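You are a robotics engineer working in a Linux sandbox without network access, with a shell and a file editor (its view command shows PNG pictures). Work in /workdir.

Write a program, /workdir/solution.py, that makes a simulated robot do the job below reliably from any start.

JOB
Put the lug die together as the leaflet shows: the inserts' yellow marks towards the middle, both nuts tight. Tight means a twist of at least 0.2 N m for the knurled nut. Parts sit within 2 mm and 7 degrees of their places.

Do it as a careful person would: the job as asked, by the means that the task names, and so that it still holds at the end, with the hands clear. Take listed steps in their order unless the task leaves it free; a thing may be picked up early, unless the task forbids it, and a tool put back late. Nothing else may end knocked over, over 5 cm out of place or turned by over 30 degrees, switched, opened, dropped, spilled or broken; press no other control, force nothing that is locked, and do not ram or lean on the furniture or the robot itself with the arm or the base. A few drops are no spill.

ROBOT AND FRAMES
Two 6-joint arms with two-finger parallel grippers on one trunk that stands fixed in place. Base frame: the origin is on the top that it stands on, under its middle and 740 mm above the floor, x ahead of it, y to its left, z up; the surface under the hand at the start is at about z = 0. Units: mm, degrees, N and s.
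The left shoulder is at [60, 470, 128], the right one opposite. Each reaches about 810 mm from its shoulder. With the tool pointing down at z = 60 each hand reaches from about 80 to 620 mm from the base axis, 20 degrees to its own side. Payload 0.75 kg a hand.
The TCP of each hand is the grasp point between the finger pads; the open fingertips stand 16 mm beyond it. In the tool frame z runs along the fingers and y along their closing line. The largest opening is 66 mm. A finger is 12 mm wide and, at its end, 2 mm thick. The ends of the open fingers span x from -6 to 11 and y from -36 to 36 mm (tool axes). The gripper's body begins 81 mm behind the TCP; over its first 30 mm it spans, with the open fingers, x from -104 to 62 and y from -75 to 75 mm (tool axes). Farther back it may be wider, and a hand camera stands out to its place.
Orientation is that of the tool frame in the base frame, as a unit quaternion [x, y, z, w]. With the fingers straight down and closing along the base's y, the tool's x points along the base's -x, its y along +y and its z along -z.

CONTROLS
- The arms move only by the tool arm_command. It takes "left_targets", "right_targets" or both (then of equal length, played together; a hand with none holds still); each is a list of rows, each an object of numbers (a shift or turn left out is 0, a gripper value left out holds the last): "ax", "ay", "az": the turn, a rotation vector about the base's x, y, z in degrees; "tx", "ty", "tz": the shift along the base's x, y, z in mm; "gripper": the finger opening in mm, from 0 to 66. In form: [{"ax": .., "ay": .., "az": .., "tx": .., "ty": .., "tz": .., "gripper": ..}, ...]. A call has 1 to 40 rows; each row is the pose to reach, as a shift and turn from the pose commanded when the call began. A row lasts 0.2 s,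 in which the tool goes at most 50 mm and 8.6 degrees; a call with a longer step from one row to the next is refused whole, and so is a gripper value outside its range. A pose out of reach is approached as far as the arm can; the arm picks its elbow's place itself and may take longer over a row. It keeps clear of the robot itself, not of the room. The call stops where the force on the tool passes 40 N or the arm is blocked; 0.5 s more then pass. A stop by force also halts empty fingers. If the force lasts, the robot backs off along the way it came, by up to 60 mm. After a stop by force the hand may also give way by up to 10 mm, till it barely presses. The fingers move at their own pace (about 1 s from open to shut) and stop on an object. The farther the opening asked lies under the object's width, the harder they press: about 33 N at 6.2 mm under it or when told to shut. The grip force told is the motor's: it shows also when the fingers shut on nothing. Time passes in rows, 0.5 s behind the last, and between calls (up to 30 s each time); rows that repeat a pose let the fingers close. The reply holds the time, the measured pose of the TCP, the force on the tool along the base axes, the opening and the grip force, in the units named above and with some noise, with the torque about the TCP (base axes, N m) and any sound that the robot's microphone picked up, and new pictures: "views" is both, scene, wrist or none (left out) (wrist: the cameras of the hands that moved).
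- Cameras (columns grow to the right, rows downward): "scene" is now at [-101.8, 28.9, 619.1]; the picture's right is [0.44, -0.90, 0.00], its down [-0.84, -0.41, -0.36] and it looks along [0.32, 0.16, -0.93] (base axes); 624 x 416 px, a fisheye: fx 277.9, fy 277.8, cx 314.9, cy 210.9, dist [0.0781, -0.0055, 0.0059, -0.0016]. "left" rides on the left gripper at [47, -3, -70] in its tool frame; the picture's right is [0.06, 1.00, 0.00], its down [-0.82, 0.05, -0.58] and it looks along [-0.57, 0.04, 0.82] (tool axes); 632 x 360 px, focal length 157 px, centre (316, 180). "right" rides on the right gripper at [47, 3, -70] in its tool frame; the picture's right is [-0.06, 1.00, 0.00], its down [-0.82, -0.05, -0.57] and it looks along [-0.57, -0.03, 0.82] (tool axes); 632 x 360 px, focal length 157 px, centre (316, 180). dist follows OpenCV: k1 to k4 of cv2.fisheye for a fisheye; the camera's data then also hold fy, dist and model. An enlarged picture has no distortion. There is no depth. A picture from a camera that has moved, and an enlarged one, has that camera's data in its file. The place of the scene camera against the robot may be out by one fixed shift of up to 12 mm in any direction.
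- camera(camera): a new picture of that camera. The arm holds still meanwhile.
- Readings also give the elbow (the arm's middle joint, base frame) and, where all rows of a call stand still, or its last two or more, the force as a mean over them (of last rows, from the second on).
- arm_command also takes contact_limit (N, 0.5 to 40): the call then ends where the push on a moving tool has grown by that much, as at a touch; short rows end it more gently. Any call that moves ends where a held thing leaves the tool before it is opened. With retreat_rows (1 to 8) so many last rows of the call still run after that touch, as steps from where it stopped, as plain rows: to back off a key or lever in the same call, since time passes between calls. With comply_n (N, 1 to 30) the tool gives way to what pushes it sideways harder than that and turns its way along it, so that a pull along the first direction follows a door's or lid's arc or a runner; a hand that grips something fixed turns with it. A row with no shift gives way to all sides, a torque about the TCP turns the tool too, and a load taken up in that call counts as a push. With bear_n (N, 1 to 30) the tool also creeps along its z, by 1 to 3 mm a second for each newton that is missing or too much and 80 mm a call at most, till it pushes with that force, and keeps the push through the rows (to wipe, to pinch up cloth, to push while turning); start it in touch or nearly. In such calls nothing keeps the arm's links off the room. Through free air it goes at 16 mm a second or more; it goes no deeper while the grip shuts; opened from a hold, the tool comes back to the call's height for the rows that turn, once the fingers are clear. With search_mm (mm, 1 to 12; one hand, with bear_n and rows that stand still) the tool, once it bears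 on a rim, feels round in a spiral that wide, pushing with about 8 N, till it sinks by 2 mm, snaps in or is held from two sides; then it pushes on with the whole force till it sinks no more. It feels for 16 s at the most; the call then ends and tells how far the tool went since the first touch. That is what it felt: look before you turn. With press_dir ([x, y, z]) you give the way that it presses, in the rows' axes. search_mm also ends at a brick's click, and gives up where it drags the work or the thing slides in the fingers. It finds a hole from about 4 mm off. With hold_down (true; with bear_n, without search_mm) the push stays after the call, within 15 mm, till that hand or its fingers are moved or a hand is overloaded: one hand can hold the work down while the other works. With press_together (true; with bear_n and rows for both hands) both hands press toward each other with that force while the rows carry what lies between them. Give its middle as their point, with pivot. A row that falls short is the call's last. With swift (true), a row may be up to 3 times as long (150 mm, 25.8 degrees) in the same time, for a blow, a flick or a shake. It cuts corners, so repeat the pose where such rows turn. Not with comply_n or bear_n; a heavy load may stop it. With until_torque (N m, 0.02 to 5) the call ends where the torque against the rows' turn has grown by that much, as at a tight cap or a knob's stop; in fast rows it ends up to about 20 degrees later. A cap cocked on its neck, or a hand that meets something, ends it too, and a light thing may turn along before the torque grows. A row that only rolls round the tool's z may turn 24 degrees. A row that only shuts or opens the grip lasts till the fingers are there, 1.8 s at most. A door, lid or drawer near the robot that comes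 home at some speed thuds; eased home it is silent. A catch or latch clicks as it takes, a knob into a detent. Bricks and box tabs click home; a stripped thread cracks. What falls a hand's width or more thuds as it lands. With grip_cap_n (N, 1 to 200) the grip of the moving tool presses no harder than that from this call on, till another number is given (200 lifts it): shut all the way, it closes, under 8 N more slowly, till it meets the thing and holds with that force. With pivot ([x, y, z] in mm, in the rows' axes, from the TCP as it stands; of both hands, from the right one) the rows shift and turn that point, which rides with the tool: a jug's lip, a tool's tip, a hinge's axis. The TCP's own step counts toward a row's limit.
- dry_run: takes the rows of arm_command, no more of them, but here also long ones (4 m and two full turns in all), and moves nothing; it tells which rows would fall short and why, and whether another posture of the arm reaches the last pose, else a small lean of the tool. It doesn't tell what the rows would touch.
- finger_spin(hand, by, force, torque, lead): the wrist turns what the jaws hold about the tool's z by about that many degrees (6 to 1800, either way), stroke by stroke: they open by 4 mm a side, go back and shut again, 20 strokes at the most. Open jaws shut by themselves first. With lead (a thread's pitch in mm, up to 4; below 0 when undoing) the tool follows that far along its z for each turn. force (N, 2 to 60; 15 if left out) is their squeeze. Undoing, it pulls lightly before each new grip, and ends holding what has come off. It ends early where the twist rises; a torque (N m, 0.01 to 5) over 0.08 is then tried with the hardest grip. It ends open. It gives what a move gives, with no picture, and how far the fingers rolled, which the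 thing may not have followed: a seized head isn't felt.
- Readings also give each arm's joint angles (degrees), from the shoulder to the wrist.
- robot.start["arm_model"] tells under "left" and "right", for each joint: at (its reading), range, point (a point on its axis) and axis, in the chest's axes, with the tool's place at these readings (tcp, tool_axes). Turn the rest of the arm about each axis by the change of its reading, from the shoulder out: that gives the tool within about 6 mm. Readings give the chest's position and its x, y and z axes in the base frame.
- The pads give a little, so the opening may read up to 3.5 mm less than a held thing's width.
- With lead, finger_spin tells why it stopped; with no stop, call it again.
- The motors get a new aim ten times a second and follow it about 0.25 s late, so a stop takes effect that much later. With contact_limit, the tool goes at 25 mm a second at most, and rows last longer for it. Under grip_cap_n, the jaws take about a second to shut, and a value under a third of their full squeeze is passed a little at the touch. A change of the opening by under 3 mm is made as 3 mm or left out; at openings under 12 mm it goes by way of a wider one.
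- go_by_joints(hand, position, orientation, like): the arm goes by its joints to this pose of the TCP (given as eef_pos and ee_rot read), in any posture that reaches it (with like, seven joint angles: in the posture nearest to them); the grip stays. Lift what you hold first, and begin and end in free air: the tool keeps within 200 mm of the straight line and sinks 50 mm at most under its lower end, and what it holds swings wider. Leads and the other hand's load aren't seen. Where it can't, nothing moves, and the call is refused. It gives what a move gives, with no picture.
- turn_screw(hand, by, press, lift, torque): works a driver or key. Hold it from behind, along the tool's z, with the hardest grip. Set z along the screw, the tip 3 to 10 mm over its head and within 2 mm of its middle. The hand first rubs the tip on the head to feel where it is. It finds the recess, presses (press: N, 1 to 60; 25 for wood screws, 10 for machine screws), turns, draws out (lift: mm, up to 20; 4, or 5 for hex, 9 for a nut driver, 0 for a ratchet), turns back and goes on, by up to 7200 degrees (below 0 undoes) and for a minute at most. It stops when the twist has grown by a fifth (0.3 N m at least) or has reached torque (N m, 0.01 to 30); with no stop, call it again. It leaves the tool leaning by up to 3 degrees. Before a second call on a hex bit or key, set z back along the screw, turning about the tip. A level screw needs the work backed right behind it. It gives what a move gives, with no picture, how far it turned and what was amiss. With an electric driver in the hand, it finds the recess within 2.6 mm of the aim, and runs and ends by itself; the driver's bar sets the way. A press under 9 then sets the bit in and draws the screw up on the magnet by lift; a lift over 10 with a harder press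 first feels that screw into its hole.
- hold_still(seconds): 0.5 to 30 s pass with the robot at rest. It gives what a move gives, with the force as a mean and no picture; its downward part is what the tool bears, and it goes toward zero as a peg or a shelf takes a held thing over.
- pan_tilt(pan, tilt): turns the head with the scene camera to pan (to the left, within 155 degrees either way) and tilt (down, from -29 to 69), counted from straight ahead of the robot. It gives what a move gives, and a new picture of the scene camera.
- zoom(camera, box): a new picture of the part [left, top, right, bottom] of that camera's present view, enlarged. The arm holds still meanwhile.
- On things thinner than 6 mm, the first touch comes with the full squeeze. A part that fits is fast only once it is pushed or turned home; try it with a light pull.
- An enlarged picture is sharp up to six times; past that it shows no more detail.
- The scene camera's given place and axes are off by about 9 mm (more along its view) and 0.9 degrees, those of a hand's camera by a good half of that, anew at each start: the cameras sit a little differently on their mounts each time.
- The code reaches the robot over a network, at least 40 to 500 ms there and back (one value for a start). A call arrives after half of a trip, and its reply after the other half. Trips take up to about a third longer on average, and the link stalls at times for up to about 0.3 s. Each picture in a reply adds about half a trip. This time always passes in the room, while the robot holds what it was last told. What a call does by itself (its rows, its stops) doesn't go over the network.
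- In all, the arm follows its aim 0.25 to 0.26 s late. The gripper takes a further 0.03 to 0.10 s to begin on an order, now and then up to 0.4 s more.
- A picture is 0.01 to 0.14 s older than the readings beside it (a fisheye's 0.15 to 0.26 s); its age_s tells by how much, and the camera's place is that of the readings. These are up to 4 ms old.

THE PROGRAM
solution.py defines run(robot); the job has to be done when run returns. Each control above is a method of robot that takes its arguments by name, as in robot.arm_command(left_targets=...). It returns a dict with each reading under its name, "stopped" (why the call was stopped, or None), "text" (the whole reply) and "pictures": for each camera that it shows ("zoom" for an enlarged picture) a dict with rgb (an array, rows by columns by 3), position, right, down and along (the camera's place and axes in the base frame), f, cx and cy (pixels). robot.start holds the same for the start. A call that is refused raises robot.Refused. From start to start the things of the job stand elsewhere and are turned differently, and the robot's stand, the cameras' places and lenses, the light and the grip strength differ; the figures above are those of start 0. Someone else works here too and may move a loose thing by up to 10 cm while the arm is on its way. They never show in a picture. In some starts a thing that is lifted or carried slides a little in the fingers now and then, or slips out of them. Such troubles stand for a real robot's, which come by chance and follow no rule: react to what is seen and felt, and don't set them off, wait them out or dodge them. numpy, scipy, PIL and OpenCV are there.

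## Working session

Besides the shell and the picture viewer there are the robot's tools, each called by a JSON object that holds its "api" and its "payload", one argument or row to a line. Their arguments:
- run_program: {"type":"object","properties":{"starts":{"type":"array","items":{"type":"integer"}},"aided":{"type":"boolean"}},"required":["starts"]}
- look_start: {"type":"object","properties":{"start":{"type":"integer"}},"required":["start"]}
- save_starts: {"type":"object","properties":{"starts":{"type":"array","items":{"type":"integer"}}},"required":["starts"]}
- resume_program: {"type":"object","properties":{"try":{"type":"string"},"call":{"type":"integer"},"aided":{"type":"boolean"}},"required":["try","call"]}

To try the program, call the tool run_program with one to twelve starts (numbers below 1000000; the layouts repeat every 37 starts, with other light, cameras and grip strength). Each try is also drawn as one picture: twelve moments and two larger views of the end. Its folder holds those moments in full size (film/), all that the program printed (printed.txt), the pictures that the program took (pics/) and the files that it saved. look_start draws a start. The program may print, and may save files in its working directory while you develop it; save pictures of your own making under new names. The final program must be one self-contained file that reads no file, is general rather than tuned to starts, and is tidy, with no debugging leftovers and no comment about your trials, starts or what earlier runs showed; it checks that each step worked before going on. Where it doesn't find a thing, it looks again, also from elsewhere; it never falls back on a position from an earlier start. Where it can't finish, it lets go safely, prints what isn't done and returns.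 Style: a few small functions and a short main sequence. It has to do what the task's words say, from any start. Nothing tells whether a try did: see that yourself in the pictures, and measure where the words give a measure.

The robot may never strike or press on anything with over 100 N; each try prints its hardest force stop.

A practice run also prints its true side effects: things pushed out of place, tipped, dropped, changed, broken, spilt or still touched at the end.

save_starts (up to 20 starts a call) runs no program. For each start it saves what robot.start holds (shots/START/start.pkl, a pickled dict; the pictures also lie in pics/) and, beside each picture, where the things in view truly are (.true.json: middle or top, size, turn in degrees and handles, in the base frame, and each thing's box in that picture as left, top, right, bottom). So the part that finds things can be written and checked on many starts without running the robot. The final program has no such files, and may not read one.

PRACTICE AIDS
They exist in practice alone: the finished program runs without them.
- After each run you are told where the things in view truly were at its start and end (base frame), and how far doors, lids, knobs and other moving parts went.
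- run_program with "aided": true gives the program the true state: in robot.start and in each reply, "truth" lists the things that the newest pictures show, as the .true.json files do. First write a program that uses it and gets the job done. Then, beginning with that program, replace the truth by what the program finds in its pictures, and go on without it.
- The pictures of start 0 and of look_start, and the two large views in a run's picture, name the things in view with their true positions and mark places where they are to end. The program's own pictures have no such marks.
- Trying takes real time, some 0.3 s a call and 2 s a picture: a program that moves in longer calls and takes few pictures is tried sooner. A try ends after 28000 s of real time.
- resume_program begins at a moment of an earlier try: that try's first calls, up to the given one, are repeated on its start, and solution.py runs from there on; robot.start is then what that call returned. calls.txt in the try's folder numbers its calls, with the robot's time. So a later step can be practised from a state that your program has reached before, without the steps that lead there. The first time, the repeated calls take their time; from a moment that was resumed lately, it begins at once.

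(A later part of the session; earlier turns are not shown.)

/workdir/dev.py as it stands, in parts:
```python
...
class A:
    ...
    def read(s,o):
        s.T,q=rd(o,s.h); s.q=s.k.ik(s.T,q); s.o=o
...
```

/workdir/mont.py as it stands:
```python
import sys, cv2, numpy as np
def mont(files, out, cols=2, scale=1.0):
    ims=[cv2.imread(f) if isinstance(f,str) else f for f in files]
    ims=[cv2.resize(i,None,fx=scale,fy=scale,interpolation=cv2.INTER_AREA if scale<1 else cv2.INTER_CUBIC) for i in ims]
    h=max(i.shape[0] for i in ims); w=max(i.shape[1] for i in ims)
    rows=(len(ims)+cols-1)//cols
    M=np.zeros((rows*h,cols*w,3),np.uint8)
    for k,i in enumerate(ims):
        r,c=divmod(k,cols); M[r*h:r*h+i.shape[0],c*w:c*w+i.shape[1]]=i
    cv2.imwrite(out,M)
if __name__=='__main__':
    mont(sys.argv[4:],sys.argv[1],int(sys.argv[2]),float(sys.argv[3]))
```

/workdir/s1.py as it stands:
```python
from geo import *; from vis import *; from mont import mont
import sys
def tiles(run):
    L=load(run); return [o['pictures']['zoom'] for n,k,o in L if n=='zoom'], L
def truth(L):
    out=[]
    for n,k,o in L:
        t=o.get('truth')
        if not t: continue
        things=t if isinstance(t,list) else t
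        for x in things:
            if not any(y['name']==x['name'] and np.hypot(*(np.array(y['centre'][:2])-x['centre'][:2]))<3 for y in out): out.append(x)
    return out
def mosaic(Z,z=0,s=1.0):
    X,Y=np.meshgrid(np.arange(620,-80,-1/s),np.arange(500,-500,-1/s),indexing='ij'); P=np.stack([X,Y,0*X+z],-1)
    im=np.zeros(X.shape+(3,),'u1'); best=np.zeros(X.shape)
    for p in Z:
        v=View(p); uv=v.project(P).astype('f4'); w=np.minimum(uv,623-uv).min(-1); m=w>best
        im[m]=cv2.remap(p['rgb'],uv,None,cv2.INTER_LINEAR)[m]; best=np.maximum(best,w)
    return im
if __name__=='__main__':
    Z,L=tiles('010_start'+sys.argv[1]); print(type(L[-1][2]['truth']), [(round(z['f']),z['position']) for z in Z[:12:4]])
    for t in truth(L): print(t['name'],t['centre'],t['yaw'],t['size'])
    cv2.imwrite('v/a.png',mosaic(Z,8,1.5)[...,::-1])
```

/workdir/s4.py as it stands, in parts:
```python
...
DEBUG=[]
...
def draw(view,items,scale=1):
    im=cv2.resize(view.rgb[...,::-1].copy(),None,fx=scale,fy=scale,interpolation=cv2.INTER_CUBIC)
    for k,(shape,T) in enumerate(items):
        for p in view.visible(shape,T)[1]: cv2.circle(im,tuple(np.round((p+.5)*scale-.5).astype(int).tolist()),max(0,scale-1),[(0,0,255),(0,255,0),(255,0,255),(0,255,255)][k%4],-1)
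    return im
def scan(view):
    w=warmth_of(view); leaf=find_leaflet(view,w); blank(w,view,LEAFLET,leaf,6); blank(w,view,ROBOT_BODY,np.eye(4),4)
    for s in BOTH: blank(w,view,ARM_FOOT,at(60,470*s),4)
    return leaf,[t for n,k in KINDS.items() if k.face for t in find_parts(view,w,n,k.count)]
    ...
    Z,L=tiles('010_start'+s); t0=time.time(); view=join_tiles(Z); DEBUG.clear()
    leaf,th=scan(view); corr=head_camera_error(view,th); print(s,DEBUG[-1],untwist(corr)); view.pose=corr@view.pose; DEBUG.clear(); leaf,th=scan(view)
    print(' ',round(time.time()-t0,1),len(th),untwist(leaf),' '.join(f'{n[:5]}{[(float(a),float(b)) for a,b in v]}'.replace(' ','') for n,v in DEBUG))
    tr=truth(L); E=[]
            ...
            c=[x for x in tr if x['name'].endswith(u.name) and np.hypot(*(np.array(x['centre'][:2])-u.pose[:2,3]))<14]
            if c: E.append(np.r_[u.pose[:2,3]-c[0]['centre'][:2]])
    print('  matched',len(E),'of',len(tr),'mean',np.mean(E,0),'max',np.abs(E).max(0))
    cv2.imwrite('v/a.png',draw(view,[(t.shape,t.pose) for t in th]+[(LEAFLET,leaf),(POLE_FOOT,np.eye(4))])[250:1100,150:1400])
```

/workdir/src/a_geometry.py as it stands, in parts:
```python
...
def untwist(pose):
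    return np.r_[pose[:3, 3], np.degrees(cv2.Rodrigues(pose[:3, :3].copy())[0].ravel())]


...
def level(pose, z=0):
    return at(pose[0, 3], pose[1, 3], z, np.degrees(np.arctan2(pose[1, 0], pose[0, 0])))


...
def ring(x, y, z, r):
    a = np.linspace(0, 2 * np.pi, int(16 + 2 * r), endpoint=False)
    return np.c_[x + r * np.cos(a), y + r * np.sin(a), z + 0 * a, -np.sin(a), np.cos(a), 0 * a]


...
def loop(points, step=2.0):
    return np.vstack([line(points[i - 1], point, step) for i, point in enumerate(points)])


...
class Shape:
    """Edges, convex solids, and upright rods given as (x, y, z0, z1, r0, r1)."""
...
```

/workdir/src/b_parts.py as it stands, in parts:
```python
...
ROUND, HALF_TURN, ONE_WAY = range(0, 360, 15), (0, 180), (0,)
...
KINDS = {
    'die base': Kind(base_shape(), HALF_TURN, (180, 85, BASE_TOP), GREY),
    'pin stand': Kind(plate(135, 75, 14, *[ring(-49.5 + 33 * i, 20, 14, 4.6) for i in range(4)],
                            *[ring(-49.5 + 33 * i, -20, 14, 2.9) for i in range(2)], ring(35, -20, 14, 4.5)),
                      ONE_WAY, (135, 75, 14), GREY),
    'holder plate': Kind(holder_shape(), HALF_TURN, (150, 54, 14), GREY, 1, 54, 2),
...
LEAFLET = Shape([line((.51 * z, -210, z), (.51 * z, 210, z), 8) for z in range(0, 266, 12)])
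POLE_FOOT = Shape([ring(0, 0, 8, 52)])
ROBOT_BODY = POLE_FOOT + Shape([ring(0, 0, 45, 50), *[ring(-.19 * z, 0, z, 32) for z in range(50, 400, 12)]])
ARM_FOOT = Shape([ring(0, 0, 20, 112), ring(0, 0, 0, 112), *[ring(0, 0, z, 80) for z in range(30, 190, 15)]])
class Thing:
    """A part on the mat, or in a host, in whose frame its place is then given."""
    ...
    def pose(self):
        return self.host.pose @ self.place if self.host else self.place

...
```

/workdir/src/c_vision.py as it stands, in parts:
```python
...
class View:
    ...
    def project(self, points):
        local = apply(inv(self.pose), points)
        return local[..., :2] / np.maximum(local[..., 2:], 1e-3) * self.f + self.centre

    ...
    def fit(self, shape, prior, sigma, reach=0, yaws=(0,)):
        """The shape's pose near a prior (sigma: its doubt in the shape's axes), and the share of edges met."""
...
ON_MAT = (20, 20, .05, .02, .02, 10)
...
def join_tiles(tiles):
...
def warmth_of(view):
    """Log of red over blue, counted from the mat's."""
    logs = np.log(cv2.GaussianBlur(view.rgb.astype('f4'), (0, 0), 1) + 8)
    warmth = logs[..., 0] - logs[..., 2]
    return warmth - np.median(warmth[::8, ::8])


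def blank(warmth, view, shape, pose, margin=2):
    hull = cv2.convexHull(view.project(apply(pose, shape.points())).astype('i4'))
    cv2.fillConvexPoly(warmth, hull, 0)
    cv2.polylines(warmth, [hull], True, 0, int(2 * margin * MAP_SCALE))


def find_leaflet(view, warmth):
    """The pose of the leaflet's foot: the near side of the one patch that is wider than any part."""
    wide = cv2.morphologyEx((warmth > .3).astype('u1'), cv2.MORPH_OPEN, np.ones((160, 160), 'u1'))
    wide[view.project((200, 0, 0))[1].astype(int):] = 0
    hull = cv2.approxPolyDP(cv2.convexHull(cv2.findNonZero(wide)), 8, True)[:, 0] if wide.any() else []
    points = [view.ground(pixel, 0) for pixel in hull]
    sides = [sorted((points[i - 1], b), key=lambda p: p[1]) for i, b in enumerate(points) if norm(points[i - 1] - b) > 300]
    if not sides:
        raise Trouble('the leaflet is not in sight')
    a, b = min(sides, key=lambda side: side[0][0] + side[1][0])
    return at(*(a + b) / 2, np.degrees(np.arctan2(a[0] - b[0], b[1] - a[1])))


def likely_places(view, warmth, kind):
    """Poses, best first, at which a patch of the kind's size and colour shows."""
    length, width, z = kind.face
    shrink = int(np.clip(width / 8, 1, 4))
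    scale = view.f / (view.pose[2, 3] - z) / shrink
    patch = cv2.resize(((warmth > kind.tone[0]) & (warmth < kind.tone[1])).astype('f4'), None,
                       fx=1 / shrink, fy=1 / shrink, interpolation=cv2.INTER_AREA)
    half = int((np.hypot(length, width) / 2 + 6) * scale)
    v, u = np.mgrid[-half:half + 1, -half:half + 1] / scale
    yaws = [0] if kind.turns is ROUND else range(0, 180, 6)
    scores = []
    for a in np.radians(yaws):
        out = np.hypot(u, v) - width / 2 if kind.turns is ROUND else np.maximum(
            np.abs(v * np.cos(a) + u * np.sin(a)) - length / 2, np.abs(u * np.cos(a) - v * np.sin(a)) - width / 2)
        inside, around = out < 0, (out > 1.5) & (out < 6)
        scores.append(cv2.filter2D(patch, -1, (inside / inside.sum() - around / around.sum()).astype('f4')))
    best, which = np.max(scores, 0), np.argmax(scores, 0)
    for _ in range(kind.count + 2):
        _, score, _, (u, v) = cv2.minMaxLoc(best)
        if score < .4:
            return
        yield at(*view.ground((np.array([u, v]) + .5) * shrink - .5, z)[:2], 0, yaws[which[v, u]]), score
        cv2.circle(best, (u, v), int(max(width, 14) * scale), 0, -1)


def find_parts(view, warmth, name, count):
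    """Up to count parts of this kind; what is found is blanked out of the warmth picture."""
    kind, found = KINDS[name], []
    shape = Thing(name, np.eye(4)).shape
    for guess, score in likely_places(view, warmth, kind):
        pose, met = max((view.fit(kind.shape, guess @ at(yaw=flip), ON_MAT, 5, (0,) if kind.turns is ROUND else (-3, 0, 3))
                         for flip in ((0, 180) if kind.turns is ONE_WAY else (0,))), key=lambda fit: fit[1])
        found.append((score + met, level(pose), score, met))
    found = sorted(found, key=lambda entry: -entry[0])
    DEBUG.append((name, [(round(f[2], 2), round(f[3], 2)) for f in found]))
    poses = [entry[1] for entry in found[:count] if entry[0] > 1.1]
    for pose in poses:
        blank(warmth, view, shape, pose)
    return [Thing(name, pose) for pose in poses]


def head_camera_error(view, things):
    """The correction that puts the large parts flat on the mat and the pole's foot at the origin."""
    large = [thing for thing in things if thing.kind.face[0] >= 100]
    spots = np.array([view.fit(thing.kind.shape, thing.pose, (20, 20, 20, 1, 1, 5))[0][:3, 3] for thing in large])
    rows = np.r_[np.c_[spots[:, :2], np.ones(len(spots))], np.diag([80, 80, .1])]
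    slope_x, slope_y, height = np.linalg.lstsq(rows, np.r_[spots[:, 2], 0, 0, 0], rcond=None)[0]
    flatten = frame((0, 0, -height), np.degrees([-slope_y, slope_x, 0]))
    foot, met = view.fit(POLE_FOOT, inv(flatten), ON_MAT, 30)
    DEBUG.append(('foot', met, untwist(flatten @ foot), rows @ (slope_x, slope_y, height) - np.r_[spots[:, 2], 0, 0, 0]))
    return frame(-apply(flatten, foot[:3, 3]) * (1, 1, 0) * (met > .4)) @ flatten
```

View /workdir/v/a.png

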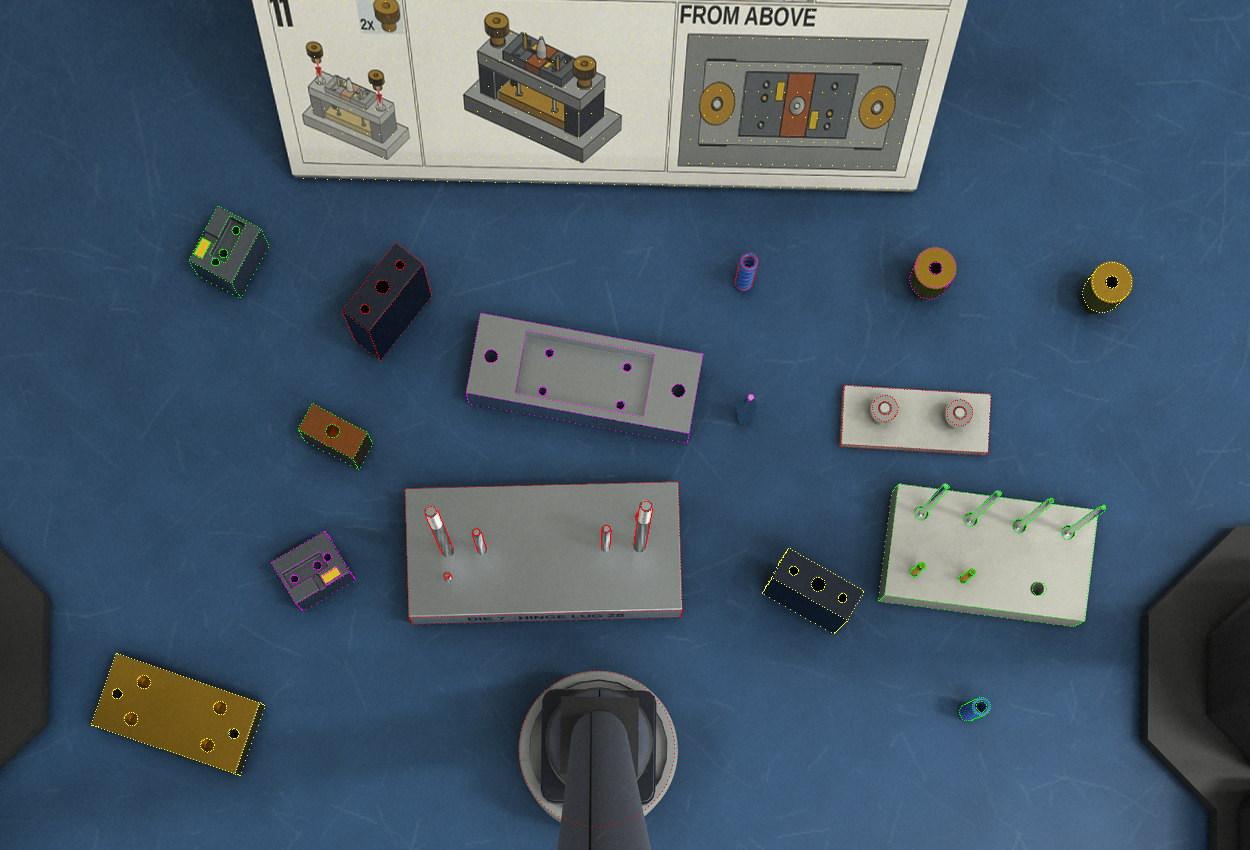

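```bash
cd /workdir && python3 - <<'E'
import re
s=open('s4.py').read()
s=s.replace("""' '.join(f'{n[:5]}{[(float(a),float(b)) for a,b in v]}'.replace(' ','') for n,v in DEBUG))""","""' '.join(n[:5]+':'+','.join('%.2f'%(a+b) for a,b in v[:KINDS[n].count+1]) for n,v in DEBUG))""")
s=s.replace("E.append(np.r_[u.pose[:2,3]-c[0]['centre'][:2]])","E.append(np.r_[u.pose[:2,3]-c[0]['centre'][:2],u.pose[:2,3]])")
s=s.replace("print('  matched',len(E),'of',len(tr),'mean',np.mean(E,0),'max',np.abs(E).max(0))","E=np.array(E); A=np.r_[[(1,0,-y/500,x/500) for x,y in E[:,2:]],[(0,1,x/500,y/500) for x,y in E[:,2:]]]; b=np.r_[E[:,0],E[:,1]]; x=np.linalg.lstsq(A,b,rcond=None)[0]; print('  matched',len(E),'of',len(tr),'shift,yaw,scale@500',x,'res',np.abs(A@x-b).max().round(1))")
s=s.replace("print(s,DEBUG[-1],untwist(corr))","print(s,'foot %.2f'%DEBUG[-1][1],DEBUG[-1][3],untwist(corr))")
open('s4.py','w').write(s)
E
python3 s4.py 3 4 5 7 8 9 10 12 15 17 19
```

```text
3 foot 0.57 [ 0.3 -0.1 -0.6 -0.1  0.5 -0.1  1.4 -1. ] [ 5.6 -2.  10.1 -1.  -0.1  0. ]
  3.8 15 [384.   -8.1   0.    0.    0.   -0.3] die b:1.75,0.90 pin s:1.68,0.81 holde:1.81,0.80 eject:1.95 washe:1.71,0.79 inser:1.84,1.83,0.97 rail:1.86,1.83,1.48 runne:1.85,0.96 nut:1.87,1.87 sprin:1.75,1.70,1.17 sprue:2.00,1.02
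  matched 18 of 18 shift,yaw,scale@500 [-6.2 -1.7 -5.4  0.5] res 1.1
4 foot 0.55 [-0.1  0.7 -0.1  0.6 -1.   0.4 -0.7 -1.2] [ 6.7 10.9 12.   0.5  0.3  0. ]
  3.6 15 [481.3  23.7   0.    0.    0.    1.7] die b:1.56,0.88 pin s:1.59,0.84 holde:1.81,0.81 eject:1.86 washe:1.69,0.75 inser:1.81,1.75,1.03 rail:1.93,1.87,1.40 runne:1.83,0.92 nut:1.78,1.66 sprin:1.77,1.59,1.16 sprue:1.99,0.79
  matched 18 of 18 shift,yaw,scale@500 [-5.5 -0.4  4.6 -0.1] res 0.9
5 foot 0.46 [ 1.1 -1.4 -1.1 -0.   1.4  0.5  0.8 -0.1] [-18.5  -6.4   1.3  -0.5   0.4   0. ]
  3.5 15 [477.8 -10.1   0.    0.    0.    1. ] die b:1.54,0.84 pin s:1.74,1.06 holde:1.81,0.69 eject:1.86 washe:1.68,0.66 inser:1.85,1.84,1.19 rail:1.86,1.83,0.54 runne:1.87,0.93 nut:1.84,1.78 sprin:1.64,1.62,1.13 sprue:2.00,0.94
  matched 22 of 22 shift,yaw,scale@500 [-1.9 -0.7  0.4  0.2] res 1.0
7 foot 0.55 [-0.4  1.  -1.2  0.7 -0.   1.  -0.3 -1.1] [-3.7  2.7 10.7  0.2  0.7  0. ]
  3.5 15 [440.6  -5.4   0.    0.    0.    0.8] die b:1.77,0.91 pin s:1.41,0.98 holde:1.81,0.95 eject:1.88 washe:1.73,1.54 inser:1.83,1.76,1.08 rail:1.87,1.87,1.11 runne:1.91,0.89 nut:1.88,1.79 sprin:1.73,1.42,1.19 sprue:1.99,1.04
  matched 20 of 20 shift,yaw,scale@500 [-6.1 -0.5 -7.2  0.1] res 0.7
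8 foot 0.43 [-0.4  0.9 -0.4  0.4 -0.4  0.9  0.  -0.8] [ -4.8 -10.4   7.5  -0.    0.6   0. ]
  3.5 15 [373.6  11.    0.    0.    0.   -1.2] die b:1.75,0.85 pin s:1.69,0.88 holde:1.78,0.95 eject:1.94 washe:1.74,1.45 inser:1.84,1.81,0.94 rail:1.88,1.78,1.49 runne:1.92,0.93 nut:1.92,1.91 sprin:1.85,1.74 sprue:2.00,0.98
  matched 23 of 26 shift,yaw,scale@500 [-1.8 -0.1  3.2  0.7] res 1.8
9 foot 0.55 [-0.4 -0.4 -0.5  0.6  0.8 -1.5 -0.  -0.9] [ 9.8 11.1  8.7  0.  -1.1  0. ]
  3.5 14 [458.8 -95.5   0.    0.    0.    7.1] die b:1.75,0.89 pin s:1.07,0.97 holde:1.86,0.88 eject:1.88 washe:1.81,1.01 inser:1.86,1.80,1.25 rail:1.89,1.89,1.49 runne:1.82,0.93 nut:1.85,1.52 sprin:1.64,1.49,1.16 sprue:2.00,1.90
  matched 11 of 17 shift,yaw,scale@500 [-6.5  0.1 -4.7  2. ] res 1.6
10 foot 0.43 [ 1.6  0.8 -0.2 -2.1  1.8 -1.5 -0.7] [-11.6   3.7   7.4   1.1   1.3   0. ]
  3.6 13 [487.6  13.4   0.    0.    0.    0.3] die b:1.07,0.87 pin s:0.96,0.78 holde:1.64,1.25 eject:1.89 washe:1.53,1.52 inser:1.84,1.80,1.26 rail:1.90,1.89,0.87 runne:1.89,0.99 nut:1.90,1.82 sprin:1.65,1.62,1.27 sprue:2.00,1.87
  matched 8 of 16 shift,yaw,scale@500 [-1.7  1.8  9.1 -0.1] res 1.2
12 foot 0.42 [ 0.  -0.4 -1.1  0.6  1.1  0.5 -0.6 -1.4] [-10.7  12.4  14.3   0.4   0.4  -0. ]
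  3.6 15 [491.1   5.5   0.    0.    0.    0.9] die b:1.62,0.90 pin s:1.57,0.97 holde:1.76,1.21 eject:1.94 washe:1.61,1.52 inser:1.85,1.81,0.99 rail:1.92,1.91,0.64 runne:1.92,0.96 nut:1.85,1.82 sprin:1.72,1.68,1.15 sprue:1.99,0.93
  matched 22 of 23 shift,yaw,scale@500 [-1.3  0.7  6.5 -0.1] res 0.6
15 foot 0.48 [-0.9  1.3  0.6 -0.4 -0.5  0.7  0.3 -1.4] [-10.6  -2.9  14.1  -0.2   0.5   0. ]
  3.6 15 [439.3  -4.6   0.    0.    0.   -0.1] die b:1.58,0.90 pin s:1.59,0.77 holde:1.80,1.07 eject:1.96 washe:1.63,1.48 inser:1.80,1.79,1.19 rail:1.89,1.78,1.49 runne:1.95,0.93 nut:1.87,1.67 sprin:1.76,1.74,0.97 sprue:2.00,0.84
  matched 23 of 25 shift,yaw,scale@500 [-2.   0.1 -3.6  0.5] res 1.0
17 foot 0.62 [ 0.1 -0.2 -0.4  0.3  0.2 -0.3 -0.9 -0.8] [12.4  5.   8.2  0.7 -0.2  0. ]
  3.5 15 [435.8  -5.6   0.    0.    0.   -0.4] die b:1.27,1.24 pin s:1.59,0.88 holde:1.82,0.83 eject:1.85 washe:1.66,0.99 inser:1.85,1.82,1.10 rail:1.85,1.80,1.39 runne:1.84,1.00 nut:1.78,1.74 sprin:1.72,1.54,1.22 sprue:2.00,1.30
  matched 21 of 25 shift,yaw,scale@500 [-5.4 -0.  -4.9  0.2] res 0.7
19 foot 0.42 [-0.   0.5  0.7 -0.2 -1.   0.2 -0.6 -0.2] [ 0.2 17.6  2.   0.5  0.2  0. ]
  3.5 14 [429.8 -38.5   0.    0.    0.   -1. ] die b:1.55,0.92 pin s:0.93,0.83 holde:1.82,0.84 eject:1.97 washe:1.77,1.31 inser:1.83,1.82,1.06 rail:1.94,1.87,1.39 runne:1.90,0.89 nut:1.92,1.81 sprin:1.80,1.67,1.15 sprue:2.00,1.50
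  matched 13 of 19 shift,yaw,scale@500 [-1.   1.3 -2.5  0.5] res 0.8
```

```bash
cd /workdir && cat > s5.py <<'E'
from s4 import *
ims=[]
for s in ('9','10','19','17'):
    Z,L=tiles('010_start'+s); view=join_tiles(Z); leaf,th=scan(view); view.pose=head_camera_error(view,th)@view.pose
    w=warmth_of(view)
    for n in ('die base','pin stand'):
        print(s,n,[(untwist(g)[[0,1,5]],round(c,2)) for g,c in likely_places(view,w,KINDS[n])],[(t['centre'],t['yaw']) for t in truth(L) if t['name']==n])
    leaf,th=scan(view)
    ims.append(draw(view,[(t.shape,t.pose) for t in th]+[(LEAFLET,leaf),(POLE_FOOT,np.eye(4))])[0:1100,250:1450])
    print([(r,z,round(float(view.fit(Shape([ring(0,0,z,r)]),np.eye(4),ON_MAT,8)[1]),2)) for z in (4,) for r in (46,48,50,51,52,53,54)])
mont(ims,'v/a.png',2,.6)
E
python3 s5.py
```

```text
9 die base [(array([204.9,  -2.2,  96. ]), 0.82), (array([ 210.2, -304. ,   60. ]), 0.7), (array([-41.6,  -2.1,  12. ]), 0.53)] [([214.0, 0.0, 43.0], -83.0)]
9 pin stand [(array([ 214.4, -292.2,   60. ]), 0.68), (array([346.5, -18.3,  66. ]), 0.6), (array([211.7,  21.7,  96. ]), 0.51)] []
[(46, 4, 0.63), (48, 4, 0.4), (50, 4, 0.55), (51, 4, 0.45), (52, 4, 0.52), (53, 4, 0.76), (54, 4, 0.78)]
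10 die base [(array([ 241.6, -231.5,   78. ]), 0.73), (array([279.7, -17.3,  90. ]), 0.6), (array([404.5, -17.2,  78. ]), 0.56)] [([290.0, -24.0, 43.0], -92.0)]
10 pin stand [(array([-123. , -337.3,   90. ]), 0.66), (array([411.7, -35.4,  72. ]), 0.63), (array([-125.7, -264.5,   90. ]), 0.62)] []
[(46, 4, 0.39), (48, 4, 0.43), (50, 4, 0.54), (51, 4, 0.47), (52, 4, 0.46), (53, 4, 0.72), (54, 4, 0.81)]
19 die base [(array([   5.8, -159. ,   90. ]), 0.84), (array([ 199.9, -246.8,   96. ]), 0.74), (array([351.4,  20.1,  78. ]), 0.54)] [([8.0, -160.0, 43.0], -92.0)]
19 pin stand [(array([348.2,   1.9,  72. ]), 0.62), (array([ 201.3, -258.4,   96. ]), 0.58), (array([-14.5,   7.1,  18. ]), 0.53)] []
[(46, 4, 0.59), (48, 4, 0.4), (50, 4, 0.51), (51, 4, 0.41), (52, 4, 0.45), (53, 4, 0.74), (54, 4, 0.79)]
17 die base [(array([  76.2, -256.8,   84. ]), 0.72), (array([214.1,  36.5,  90. ]), 0.71), (array([ 658.3, -356.8,   90. ]), 0.69)] [([222.0, 39.0, 43.0], -90.0)]
17 pin stand [(array([  76.9, -268.5,   84. ]), 0.69), (array([331.7, -32.1,  90. ]), 0.65), (array([-20.2, -10.9, 168. ]), 0.51)] []
[(46, 4, 0.61), (48, 4, 0.4), (50, 4, 0.56), (51, 4, 0.46), (52, 4, 0.61), (53, 4, 0.81), (54, 4, 0.75)]
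```

View /workdir/v/a.png

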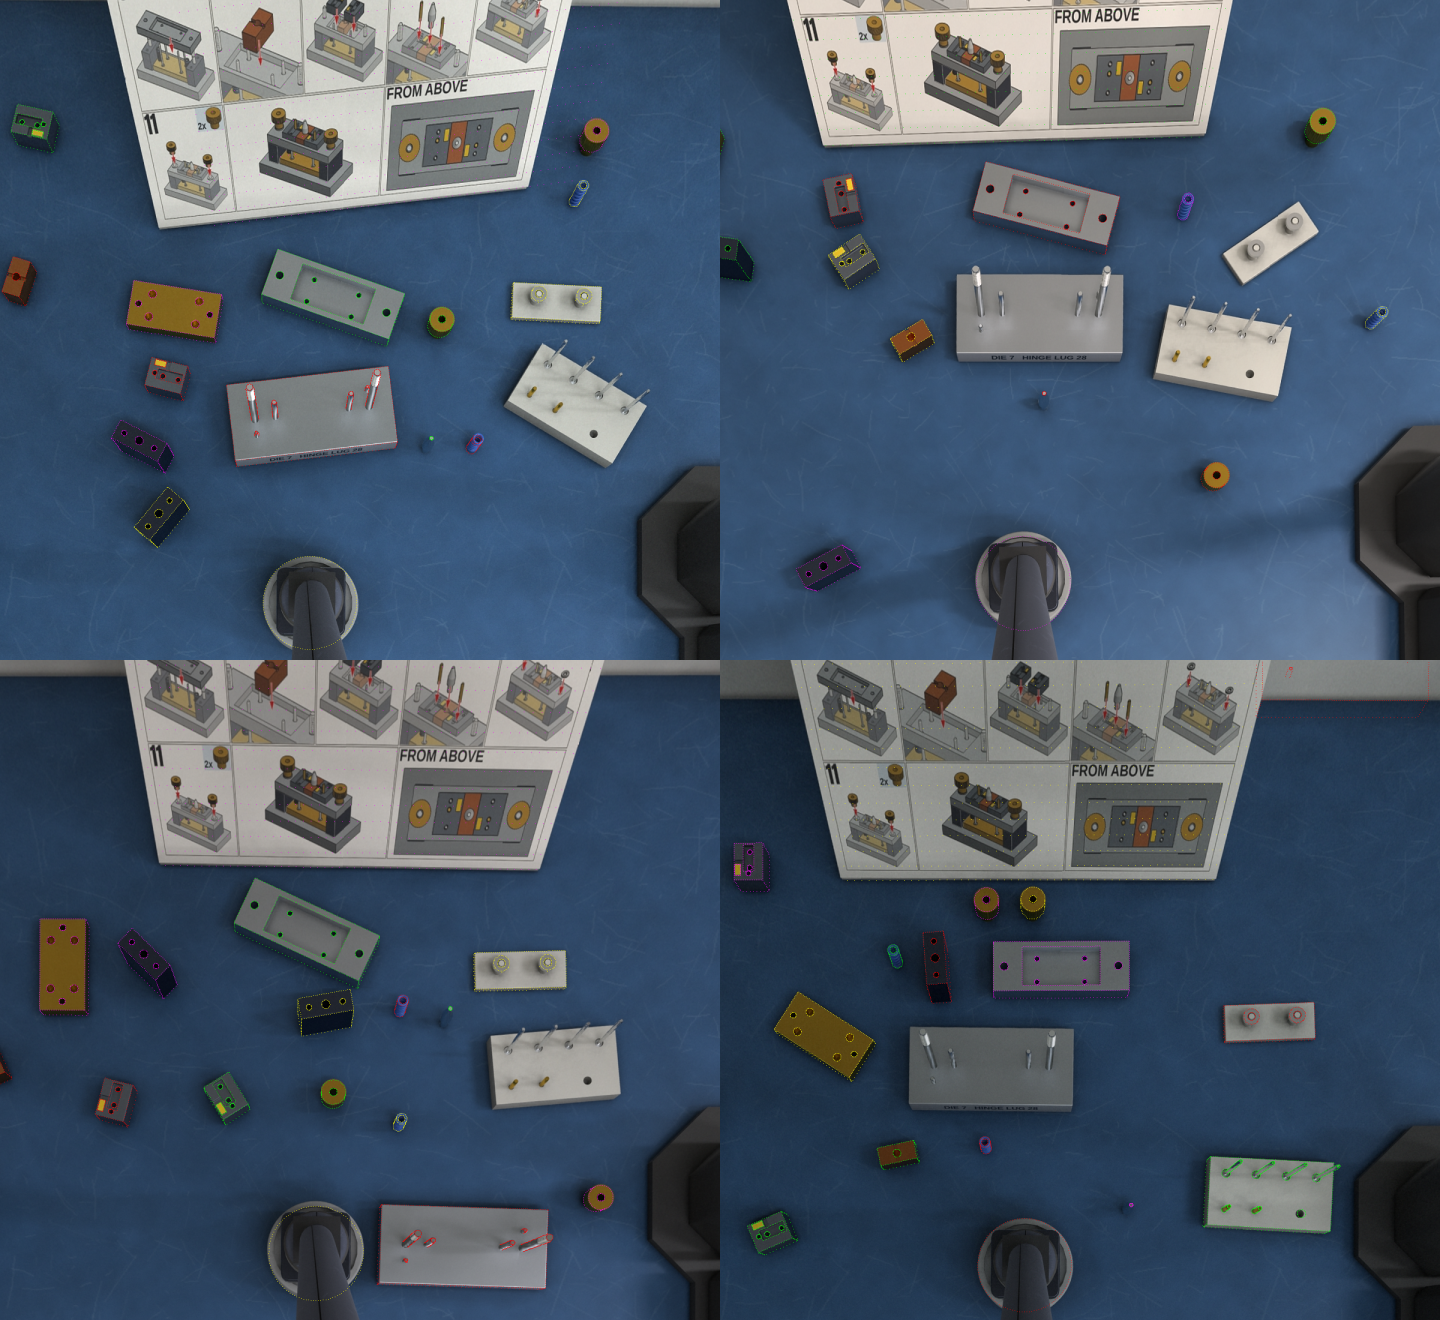

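```bash
cd /workdir && python3 - <<'E'
s=open('src/c_vision.py').read()
a=s.index('def find_parts'); b=s.index('def head_camera_error')
s=s[:a]+'''def find_parts(view, warmth, name, count):
    """Up to count parts of this kind; what is found is blanked out of the warmth picture."""
    kind, fits, found = KINDS[name], [], []
    yaws = (0,) if kind.turns is ROUND else (-4, -2, 0, 2, 4)
    for guess, score in likely_places(view, warmth, kind):
        for flip in (0, 180) if kind.turns is ONE_WAY else (0,):
            pose, met = view.fit(kind.shape, guess @ at(yaw=flip), ON_MAT, 3 + kind.face[0] / 10, yaws)
            fits.append((score + met, met, level(pose)))
    fits.sort(key=lambda fit: -fit[0])
    for total, met, pose in fits:
        apart = all(norm(pose[:3, 3] - thing.pose[:3, 3]) > max(kind.face[1], 10) for thing in found)
        DEBUG.append((name, total, met)) if apart else 0
        if total > 1.3 and met > .55 and apart and len(found) < count:
            found.append(Thing(name, pose))
            blank(warmth, view, found[-1].shape, pose)
    return found


'''+s[b:]
s=s.replace("""    return at(*(a + b) / 2, np.degrees(np.arctan2(a[0] - b[0], b[1] - a[1])))
""","""    guess = at(*(a + b) / 2, np.degrees(np.arctan2(a[0] - b[0], b[1] - a[1])))
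    return level(view.fit(LEAFLET_RIM, guess, (20, 60, .05, .02, .02, 5), 70, range(-4, 5, 2))[0])
""")
open('src/c_vision.py','w').write(s)
s=open('src/b_parts.py').read()
s=s.replace("POLE_FOOT = Shape([ring(0, 0, 8, 52)])","LEAFLET_RIM = Shape([loop([(0, -210, 0), (0, 210, 0), (135, 210, 265), (135, -210, 265)], 4)])\nPOLE_FOOT = Shape([ring(0, 0, 4, 53.5)])")
open('src/b_parts.py','w').write(s)
s=open('s4.py').read()
s=s.replace("""' '.join(n[:5]+':'+','.join('%.2f'%(a+b) for a,b in v[:KINDS[n].count+1]) for n,v in DEBUG))""","""' '.join(n[:5]+':'+','.join(['%.2f'%a for m,a,b in DEBUG if m==n][:KINDS[n].count+1]) for n in KINDS if KINDS[n].face))""")
open('s4.py','w').write(s)
E
python3 s4.py 3 4 5 7 8 10 12 15 17 19 9 | grep -v foot
```

```text
  4.7 15 [384.6  -5.1   0.    0.    0.   -0.7] die b:1.75,0.91 pin s:1.68,0.90 holde:1.81,0.64 eject:1.95 washe:1.71,1.50 inser:1.84,1.83,1.02 rail:1.86,1.83,1.48 runne:1.86,0.96 nut:1.87,1.86 sprin:1.75,1.71,1.16 sprue:2.00,0.99
  matched 18 of 18 shift,yaw,scale@500 [-5.7 -0.6 -5.4  0.5] res 1.1
  4.4 15 [479.3  25.    0.    0.    0.    1.7] die b:1.56,0.89 pin s:1.59,0.90 holde:1.81,0.80 eject:1.86 washe:1.70,1.37 inser:1.82,1.75,1.03 rail:1.93,1.86,1.40 runne:1.83,0.92 nut:1.78,1.66 sprin:1.77,1.59,1.08 sprue:1.99,0.79
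  matched 18 of 18 shift,yaw,scale@500 [-5.   0.6  4.6 -0.1] res 0.9
  4.5 15 [473.6  -5.8   0.    0.    0.    0. ] die b:1.54,0.92 pin s:1.73,1.01 holde:1.81,0.68 eject:1.87 washe:1.69,0.67 inser:1.85,1.84,1.20 rail:1.86,1.83,0.56 runne:1.87,0.93 nut:1.85,1.78 sprin:1.64,1.62,1.10 sprue:2.00,1.06
  matched 22 of 22 shift,yaw,scale@500 [-6.5 -0.6  0.4  0.2] res 1.0
  4.4 15 [439.9  -2.8   0.    0.    0.    0.3] die b:1.76,0.92 pin s:1.41,0.91 holde:1.81,0.99 eject:1.89 washe:1.73,1.54 inser:1.83,1.76,1.07 rail:1.87,1.87,1.11 runne:1.90,0.96 nut:1.89,1.79 sprin:1.73,1.42 sprue:1.99,1.27
  matched 20 of 20 shift,yaw,scale@500 [-5.4  0.1 -7.2  0.1] res 0.7
  4.5 15 [368.7  13.7   0.    0.    0.   -1.6] die b:1.75,0.91 pin s:1.69,0.97 holde:1.78,0.94 eject:1.94 washe:1.74,1.45 inser:1.84,1.81,0.94 rail:1.88,1.78,1.49 runne:1.93,0.93 nut:1.92,1.91 sprin:1.84,1.47 sprue:2.00,0.70
  matched 23 of 26 shift,yaw,scale@500 [-6.6 -0.2  3.4  0.5] res 2.0
  4.6 14 [483.5  11.5   0.    0.    0.    0.3] die b:1.46,0.89 pin s:1.21,1.14 holde:1.65,1.24 eject:1.89 washe:1.54,1.51 inser:1.85,1.80,1.27 rail:1.90,1.89,0.86 runne:1.89,1.00 nut:1.90,1.82 sprin:1.66,1.62,1.23 sprue:2.00,1.87
  matched 7 of 16 shift,yaw,scale@500 [-6.1  1.7  8.9 -0.2] res 1.3
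  4.6 15 [485.8   8.1   0.    0.    0.    0.2] die b:1.62,0.87 pin s:1.57,1.07 holde:1.76,1.20 eject:1.94 washe:1.61,1.52 inser:1.85,1.82,0.99 rail:1.92,1.91,0.76 runne:1.92,0.96 nut:1.85,1.81 sprin:1.73,1.68,1.15 sprue:1.99,0.93
  matched 22 of 23 shift,yaw,scale@500 [-6.   0.5  6.5 -0.1] res 0.6
  4.4 15 [434.2  -2.2   0.    0.    0.   -0.9] die b:1.56,0.98 pin s:1.58,0.88 holde:1.79,1.06 eject:1.95 washe:1.63,1.47 inser:1.80,1.79,1.34 rail:1.90,1.78,1.48 runne:1.95,0.90 nut:1.95,1.61 sprin:1.75,1.74,0.98 sprue:2.00,0.99
  matched 23 of 25 shift,yaw,scale@500 [-6.8  0.2 -3.7  0.8] res 1.2
  4.5 14 [436.4  -3.    0.    0.    0.   -0.7] die b:1.27,1.25 pin s:1.58,0.94 holde:1.82,0.76 eject:1.85 washe:1.66,0.99 inser:1.85,1.83,1.09 rail:1.85,1.80,1.39 runne:1.85,1.00 nut:1.79,1.74 sprin:1.71,1.53 sprue:2.00,1.29
  matched 21 of 25 shift,yaw,scale@500 [-4.9  0.9 -4.9  0.2] res 0.7
  4.3 14 [424.8 -36.9   0.    0.    0.   -1.3] die b:1.51,0.97 pin s:0.92,0.90 holde:1.82,0.97 eject:1.97 washe:1.78,1.25 inser:1.83,1.82,1.07 rail:1.94,1.87,1.37 runne:1.89,0.89 nut:1.93,1.81 sprin:1.80,1.67 sprue:2.00,1.51
  matched 13 of 19 shift,yaw,scale@500 [-6.2  0.8 -2.5  0.5] res 0.8
  4.3 15 [453.8 -36.7   0.    0.    0.    6.1] die b:1.74,0.91 pin s:1.56,0.94 holde:1.86,0.70 eject:1.88 washe:1.80,1.42 inser:1.86,1.82,1.26 rail:1.89,1.87,1.47 runne:1.83,1.00 nut:1.82,1.78 sprin:1.63,1.34,1.14 sprue:2.00,0.87
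  matched 17 of 17 shift,yaw,scale@500 [-5.4  2.7 -6.5  1.8] res 4.0
```

```bash
cd /workdir && sed -i 's/ring(0, 0, 4, 53.5)/ring(6, 0, 4, 53.5)/; s/ring(0, 0, 45, 50), \*\[ring(-.19 \* z, 0, z, 32)/ring(6, 0, 45, 50), *[ring(6 - .2 * z, 0, z, 32)/' src/b_parts.py && cat > s5.py <<'E'
from s4 import *
ims=[]
for s,n in (('10','pin stand'),('19','pin stand'),('17','die base'),('10','die base')):
    Z,L=tiles('010_start'+s); view=join_tiles(Z); leaf,th=scan(view); view.pose=head_camera_error(view,th)@view.pose
    w=warmth_of(view); leaf=find_leaflet(view,w); blank(w,view,LEAFLET,leaf,6); blank(w,view,ROBOT_BODY,np.eye(4),4); k=KINDS[n]
    for g,c in likely_places(view,w,k):
        p,met=view.fit(k.shape,g,ON_MAT,3+k.face[0]/10,(-4,-2,0,2,4)); print(s,n,untwist(g)[[0,1,5]],round(c,2),untwist(p)[[0,1,5]],met)
        u,v=view.project(p[:3,3]).astype(int)
        if 250<v<1000 and 200<u<1300: ims.append(draw(view,[(k.shape,p)],2)[2*v-200:2*v+200,2*u-300:2*u+300])
mont(ims[:9],'v/a.png',3,.8)
E
python3 s5.py
```

```text
10 pin stand [-121.6 -337.4   90. ] 0.66 [-133.7 -343.4   91.3] 0.55730313
10 pin stand [413.  -35.4  72. ] 0.63 [418.2 -35.   74.8] 0.28311828
10 pin stand [-124.3 -264.6   90. ] 0.62 [-135.6 -266.2   91.4] 0.5272727
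19 pin stand [349.1   1.4  72. ] 0.62 [348.6   1.3  77.5] 0.160281
19 pin stand [ 202.1 -258.9   96. ] 0.58 [ 204.2 -260.3   94.8] 0.64930135
19 pin stand [  14.9 -139.6   90. ] 0.5 [   3.  -137.7   88.2] 0.31617326
17 die base [ 664.9 -350.7   90. ] 0.82 [ 664.6 -349.8   89.1] 0.44929367
17 die base [674.8 345.9  90. ] 0.8 [675.1 340.4  89.1] 0.45370087
17 die base [  82.7 -255.9   84. ] 0.72 [  88.2 -265.8   86.5] 0.2354525
10 die base [ 243.  -231.6   78. ] 0.73 [ 240.  -237.    78.8] 0.16832486
10 die base [281.  -17.3  90. ] 0.6 [290.7 -18.   89.4] 0.8574048
10 die base [418.5 -17.2  72. ] 0.56 [426.7 -14.2  74.9] 0.25906625
```

View /workdir/v/a.png

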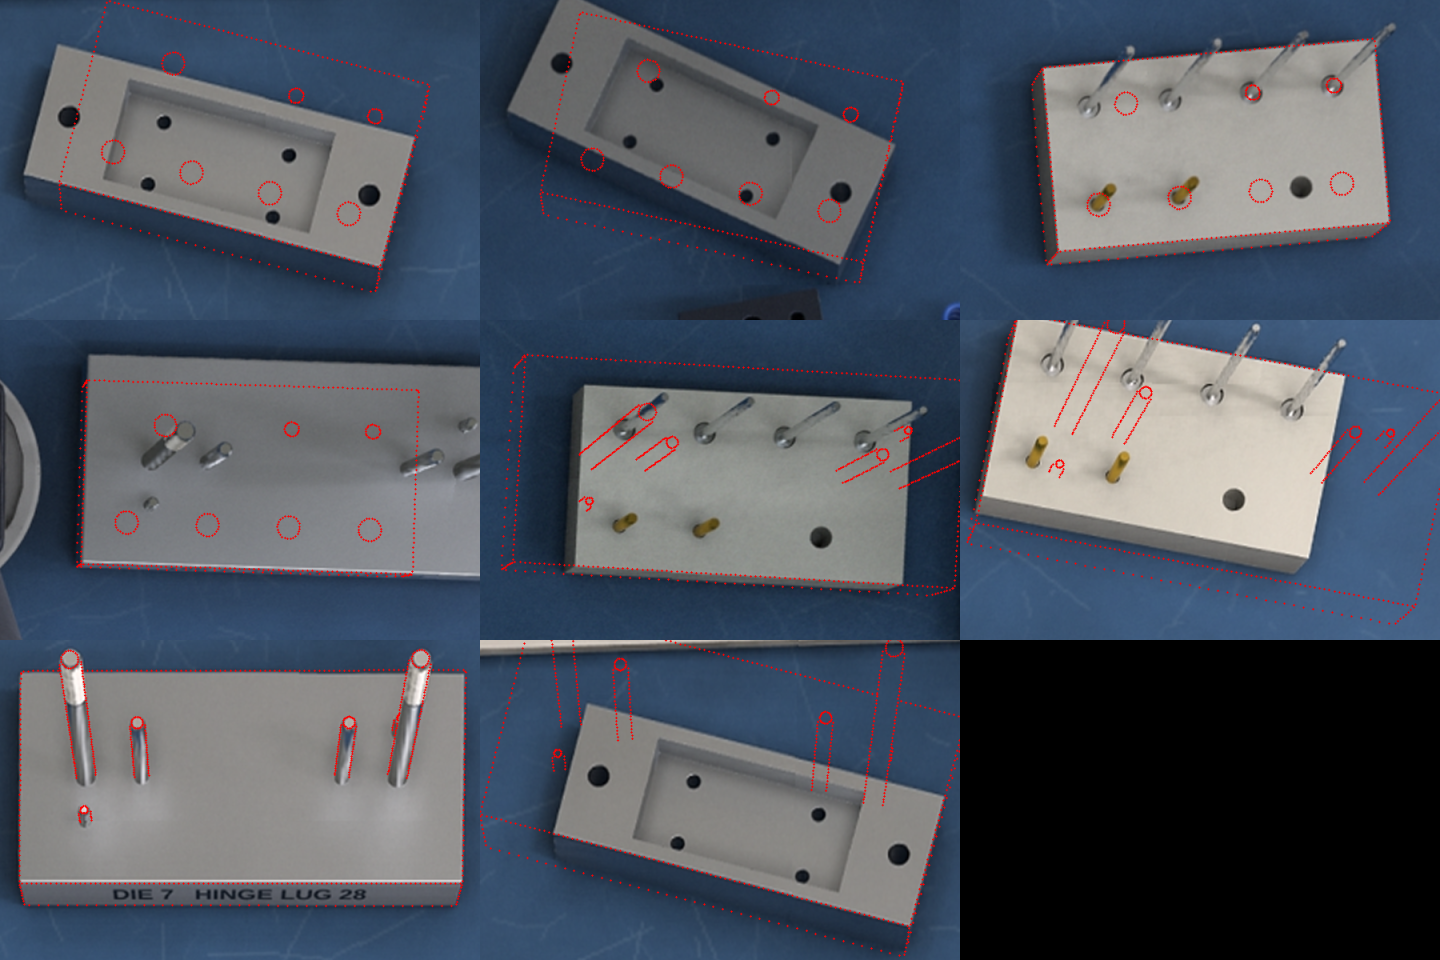

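```bash
cd /workdir && python3 - <<'E'
s=open('src/c_vision.py').read()
s=s.replace("    return warmth - np.median(warmth[::8, ::8])\n","    return (warmth - np.median(warmth[::8, ::8])) * view.rgb.any(2)\n")
s=s.replace("half = int((np.hypot(length, width) / 2 + 6) * scale)","half = int((np.hypot(length, width) / 2 + 6 + length / 25) * scale)")
s=s.replace("inside, around = out < 0, (out > 1.5) & (out < 6)","inside, around = out < 0, np.abs(out - 3.5 - length / 25) < 2")
s=s.replace("range(kind.count + 2)","range(kind.count + 4)").replace("if score < .4:","if score < .5:")
s=s.replace("int(max(width, 14) * scale), 0, -1)","int(max(width, 14) * .8 * scale), 0, -1)")
open('src/c_vision.py','w').write(s)
s=open('s4.py').read()
s=s.replace("    for s in BOTH: blank","    w[cv2.morphologyEx((w>.3).astype('u1'),cv2.MORPH_OPEN,np.ones((1,400),'u1'))>0]=0\n    for s in BOTH: blank")
open('s4.py','w').write(s)
E
python3 s4.py 3 4 5 7 8 10 12 15 17 19 9 | grep -v foot | cut -c1-250
```

```text
  5.7 15 [390.6  -5.1   0.    0.    0.   -0.7] die b:1.89,0.90 pin s:1.88,0.91 holde:1.84,1.09 eject:1.96 washe:1.76,1.02 inser:1.84,1.84,1.05 rail:1.87,1.84,0.88 runne:1.86,0.97 nut:1.88,1.87 sprin:1.76,1.72,1.17 sprue:2.00,1.39
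  matched 18 of 18 shift,yaw,scale@500 [ 0.3 -0.6 -5.4  0.5] res 1.1
  5.3 15 [485.3  25.    0.    0.    0.    1.7] die b:1.88,0.89 pin s:1.85,0.89 holde:1.86,0.89 eject:1.89 washe:1.81,0.99 inser:1.82,1.78,1.04 rail:1.94,1.87,1.07 runne:1.84,0.93 nut:1.80,1.66 sprin:1.78,1.61,1.15 sprue:1.99,1.02
  matched 18 of 18 shift,yaw,scale@500 [ 1.   0.5  4.6 -0.1] res 0.9
  5.1 15 [479.6  -5.8   0.    0.    0.    0. ] die b:1.85,0.91 pin s:1.89,0.86 holde:1.89,0.95 eject:1.90 washe:1.77,0.86 inser:1.87,1.86,1.23 rail:1.87,1.85,1.05 runne:1.87,0.93 nut:1.85,1.80 sprin:1.65,1.64,1.10 sprue:2.00,1.05
  matched 22 of 22 shift,yaw,scale@500 [-0.5 -0.6  0.4  0.2] res 1.0
  5.2 15 [445.9  -2.8   0.    0.    0.    0.3] die b:1.83,0.92 pin s:1.83,1.00 holde:1.86,1.10 eject:1.94 washe:1.88,0.88 inser:1.84,1.77,1.12 rail:1.88,1.87,1.13 runne:1.90,0.91 nut:1.89,1.81 sprin:1.74,1.69 sprue:1.99,1.32
  matched 20 of 20 shift,yaw,scale@500 [ 0.6  0.2 -7.2  0.1] res 0.7
  5.4 15 [374.7  13.7   0.    0.    0.   -1.6] die b:1.89,0.93 pin s:1.90,1.10 holde:1.81,1.13 eject:1.97 washe:1.81,0.85 inser:1.85,1.82,0.94 rail:1.89,1.79,0.82 runne:1.93,0.93 nut:1.94,1.92 sprin:1.88,1.58 sprue:2.00,1.04
  matched 23 of 26 shift,yaw,scale@500 [-0.5 -0.   3.2  0.7] res 1.8
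  5.3 15 [489.5  11.5   0.    0.    0.    0.3] die b:1.83,0.90 pin s:1.76,0.86 holde:1.81,0.86 eject:1.97 washe:1.68,0.79 inser:1.87,1.82,1.28 rail:1.90,1.90,1.08 runne:1.90,1.00 nut:1.91,1.86 sprin:1.67,1.63,1.24 sprue:2.00,1.11
  matched 16 of 16 shift,yaw,scale@500 [-0.8  1.2  9.4  0.8] res 1.5
  5.0 15 [491.8   8.    0.    0.    0.    0.2] die b:1.92,0.88 pin s:1.85,0.90 holde:1.84,0.84 eject:1.95 washe:1.84,0.83 inser:1.86,1.83,0.99 rail:1.93,1.91,1.07 runne:1.93,0.95 nut:1.87,1.83 sprin:1.75,1.73,1.16 sprue:2.00,1.08
  matched 22 of 23 shift,yaw,scale@500 [ 0.   0.4  6.5 -0.1] res 0.6
  5.3 15 [440.2  -2.2   0.    0.    0.   -0.9] die b:1.90,0.92 pin s:1.86,1.06 holde:1.91,1.08 eject:1.98 washe:1.72,0.68 inser:1.81,1.81,1.19 rail:1.90,1.80,0.81 runne:1.95,0.94 nut:1.96,1.62 sprin:1.76,1.74,1.02 sprue:2.00,1.30
  matched 23 of 25 shift,yaw,scale@500 [-0.8  0.2 -3.7  0.8] res 1.2
  5.3 15 [442.4  -3.    0.    0.    0.   -0.7] die b:1.90,0.94 pin s:1.88,1.01 holde:1.83,0.94 eject:1.87 washe:1.70,1.14 inser:1.85,1.83,1.10 rail:1.85,1.83,0.79 runne:1.85,1.00 nut:1.79,1.76 sprin:1.74,1.67 sprue:2.00,1.30
  matched 22 of 25 shift,yaw,scale@500 [ 1.1  0.9 -4.9  0.2] res 0.7
  5.3 15 [430.9 -37.    0.    0.    0.   -1.3] die b:1.69,0.98 pin s:1.84,0.98 holde:1.84,0.91 eject:1.97 washe:1.79,1.02 inser:1.85,1.83,0.98 rail:1.94,1.87,0.74 runne:1.90,0.89 nut:1.93,1.82 sprin:1.81,1.74 sprue:2.00,0.93
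  matched 19 of 19 shift,yaw,scale@500 [-0.2  0.8 -2.5  0.5] res 0.8
  5.3 15 [457.  -37.1   0.    0.    0.    6.1] die b:1.91,0.93 pin s:1.83,1.04 holde:1.87,0.95 eject:1.90 washe:1.82,1.13 inser:1.87,1.82,1.33 rail:1.90,1.89,0.81 runne:1.84,0.99 nut:1.91,1.87 sprin:1.66,1.57,1.17 sprue:2.00,1.01
  matched 17 of 17 shift,yaw,scale@500 [ 0.3  1.9 -5.6  1. ] res 1.3
```

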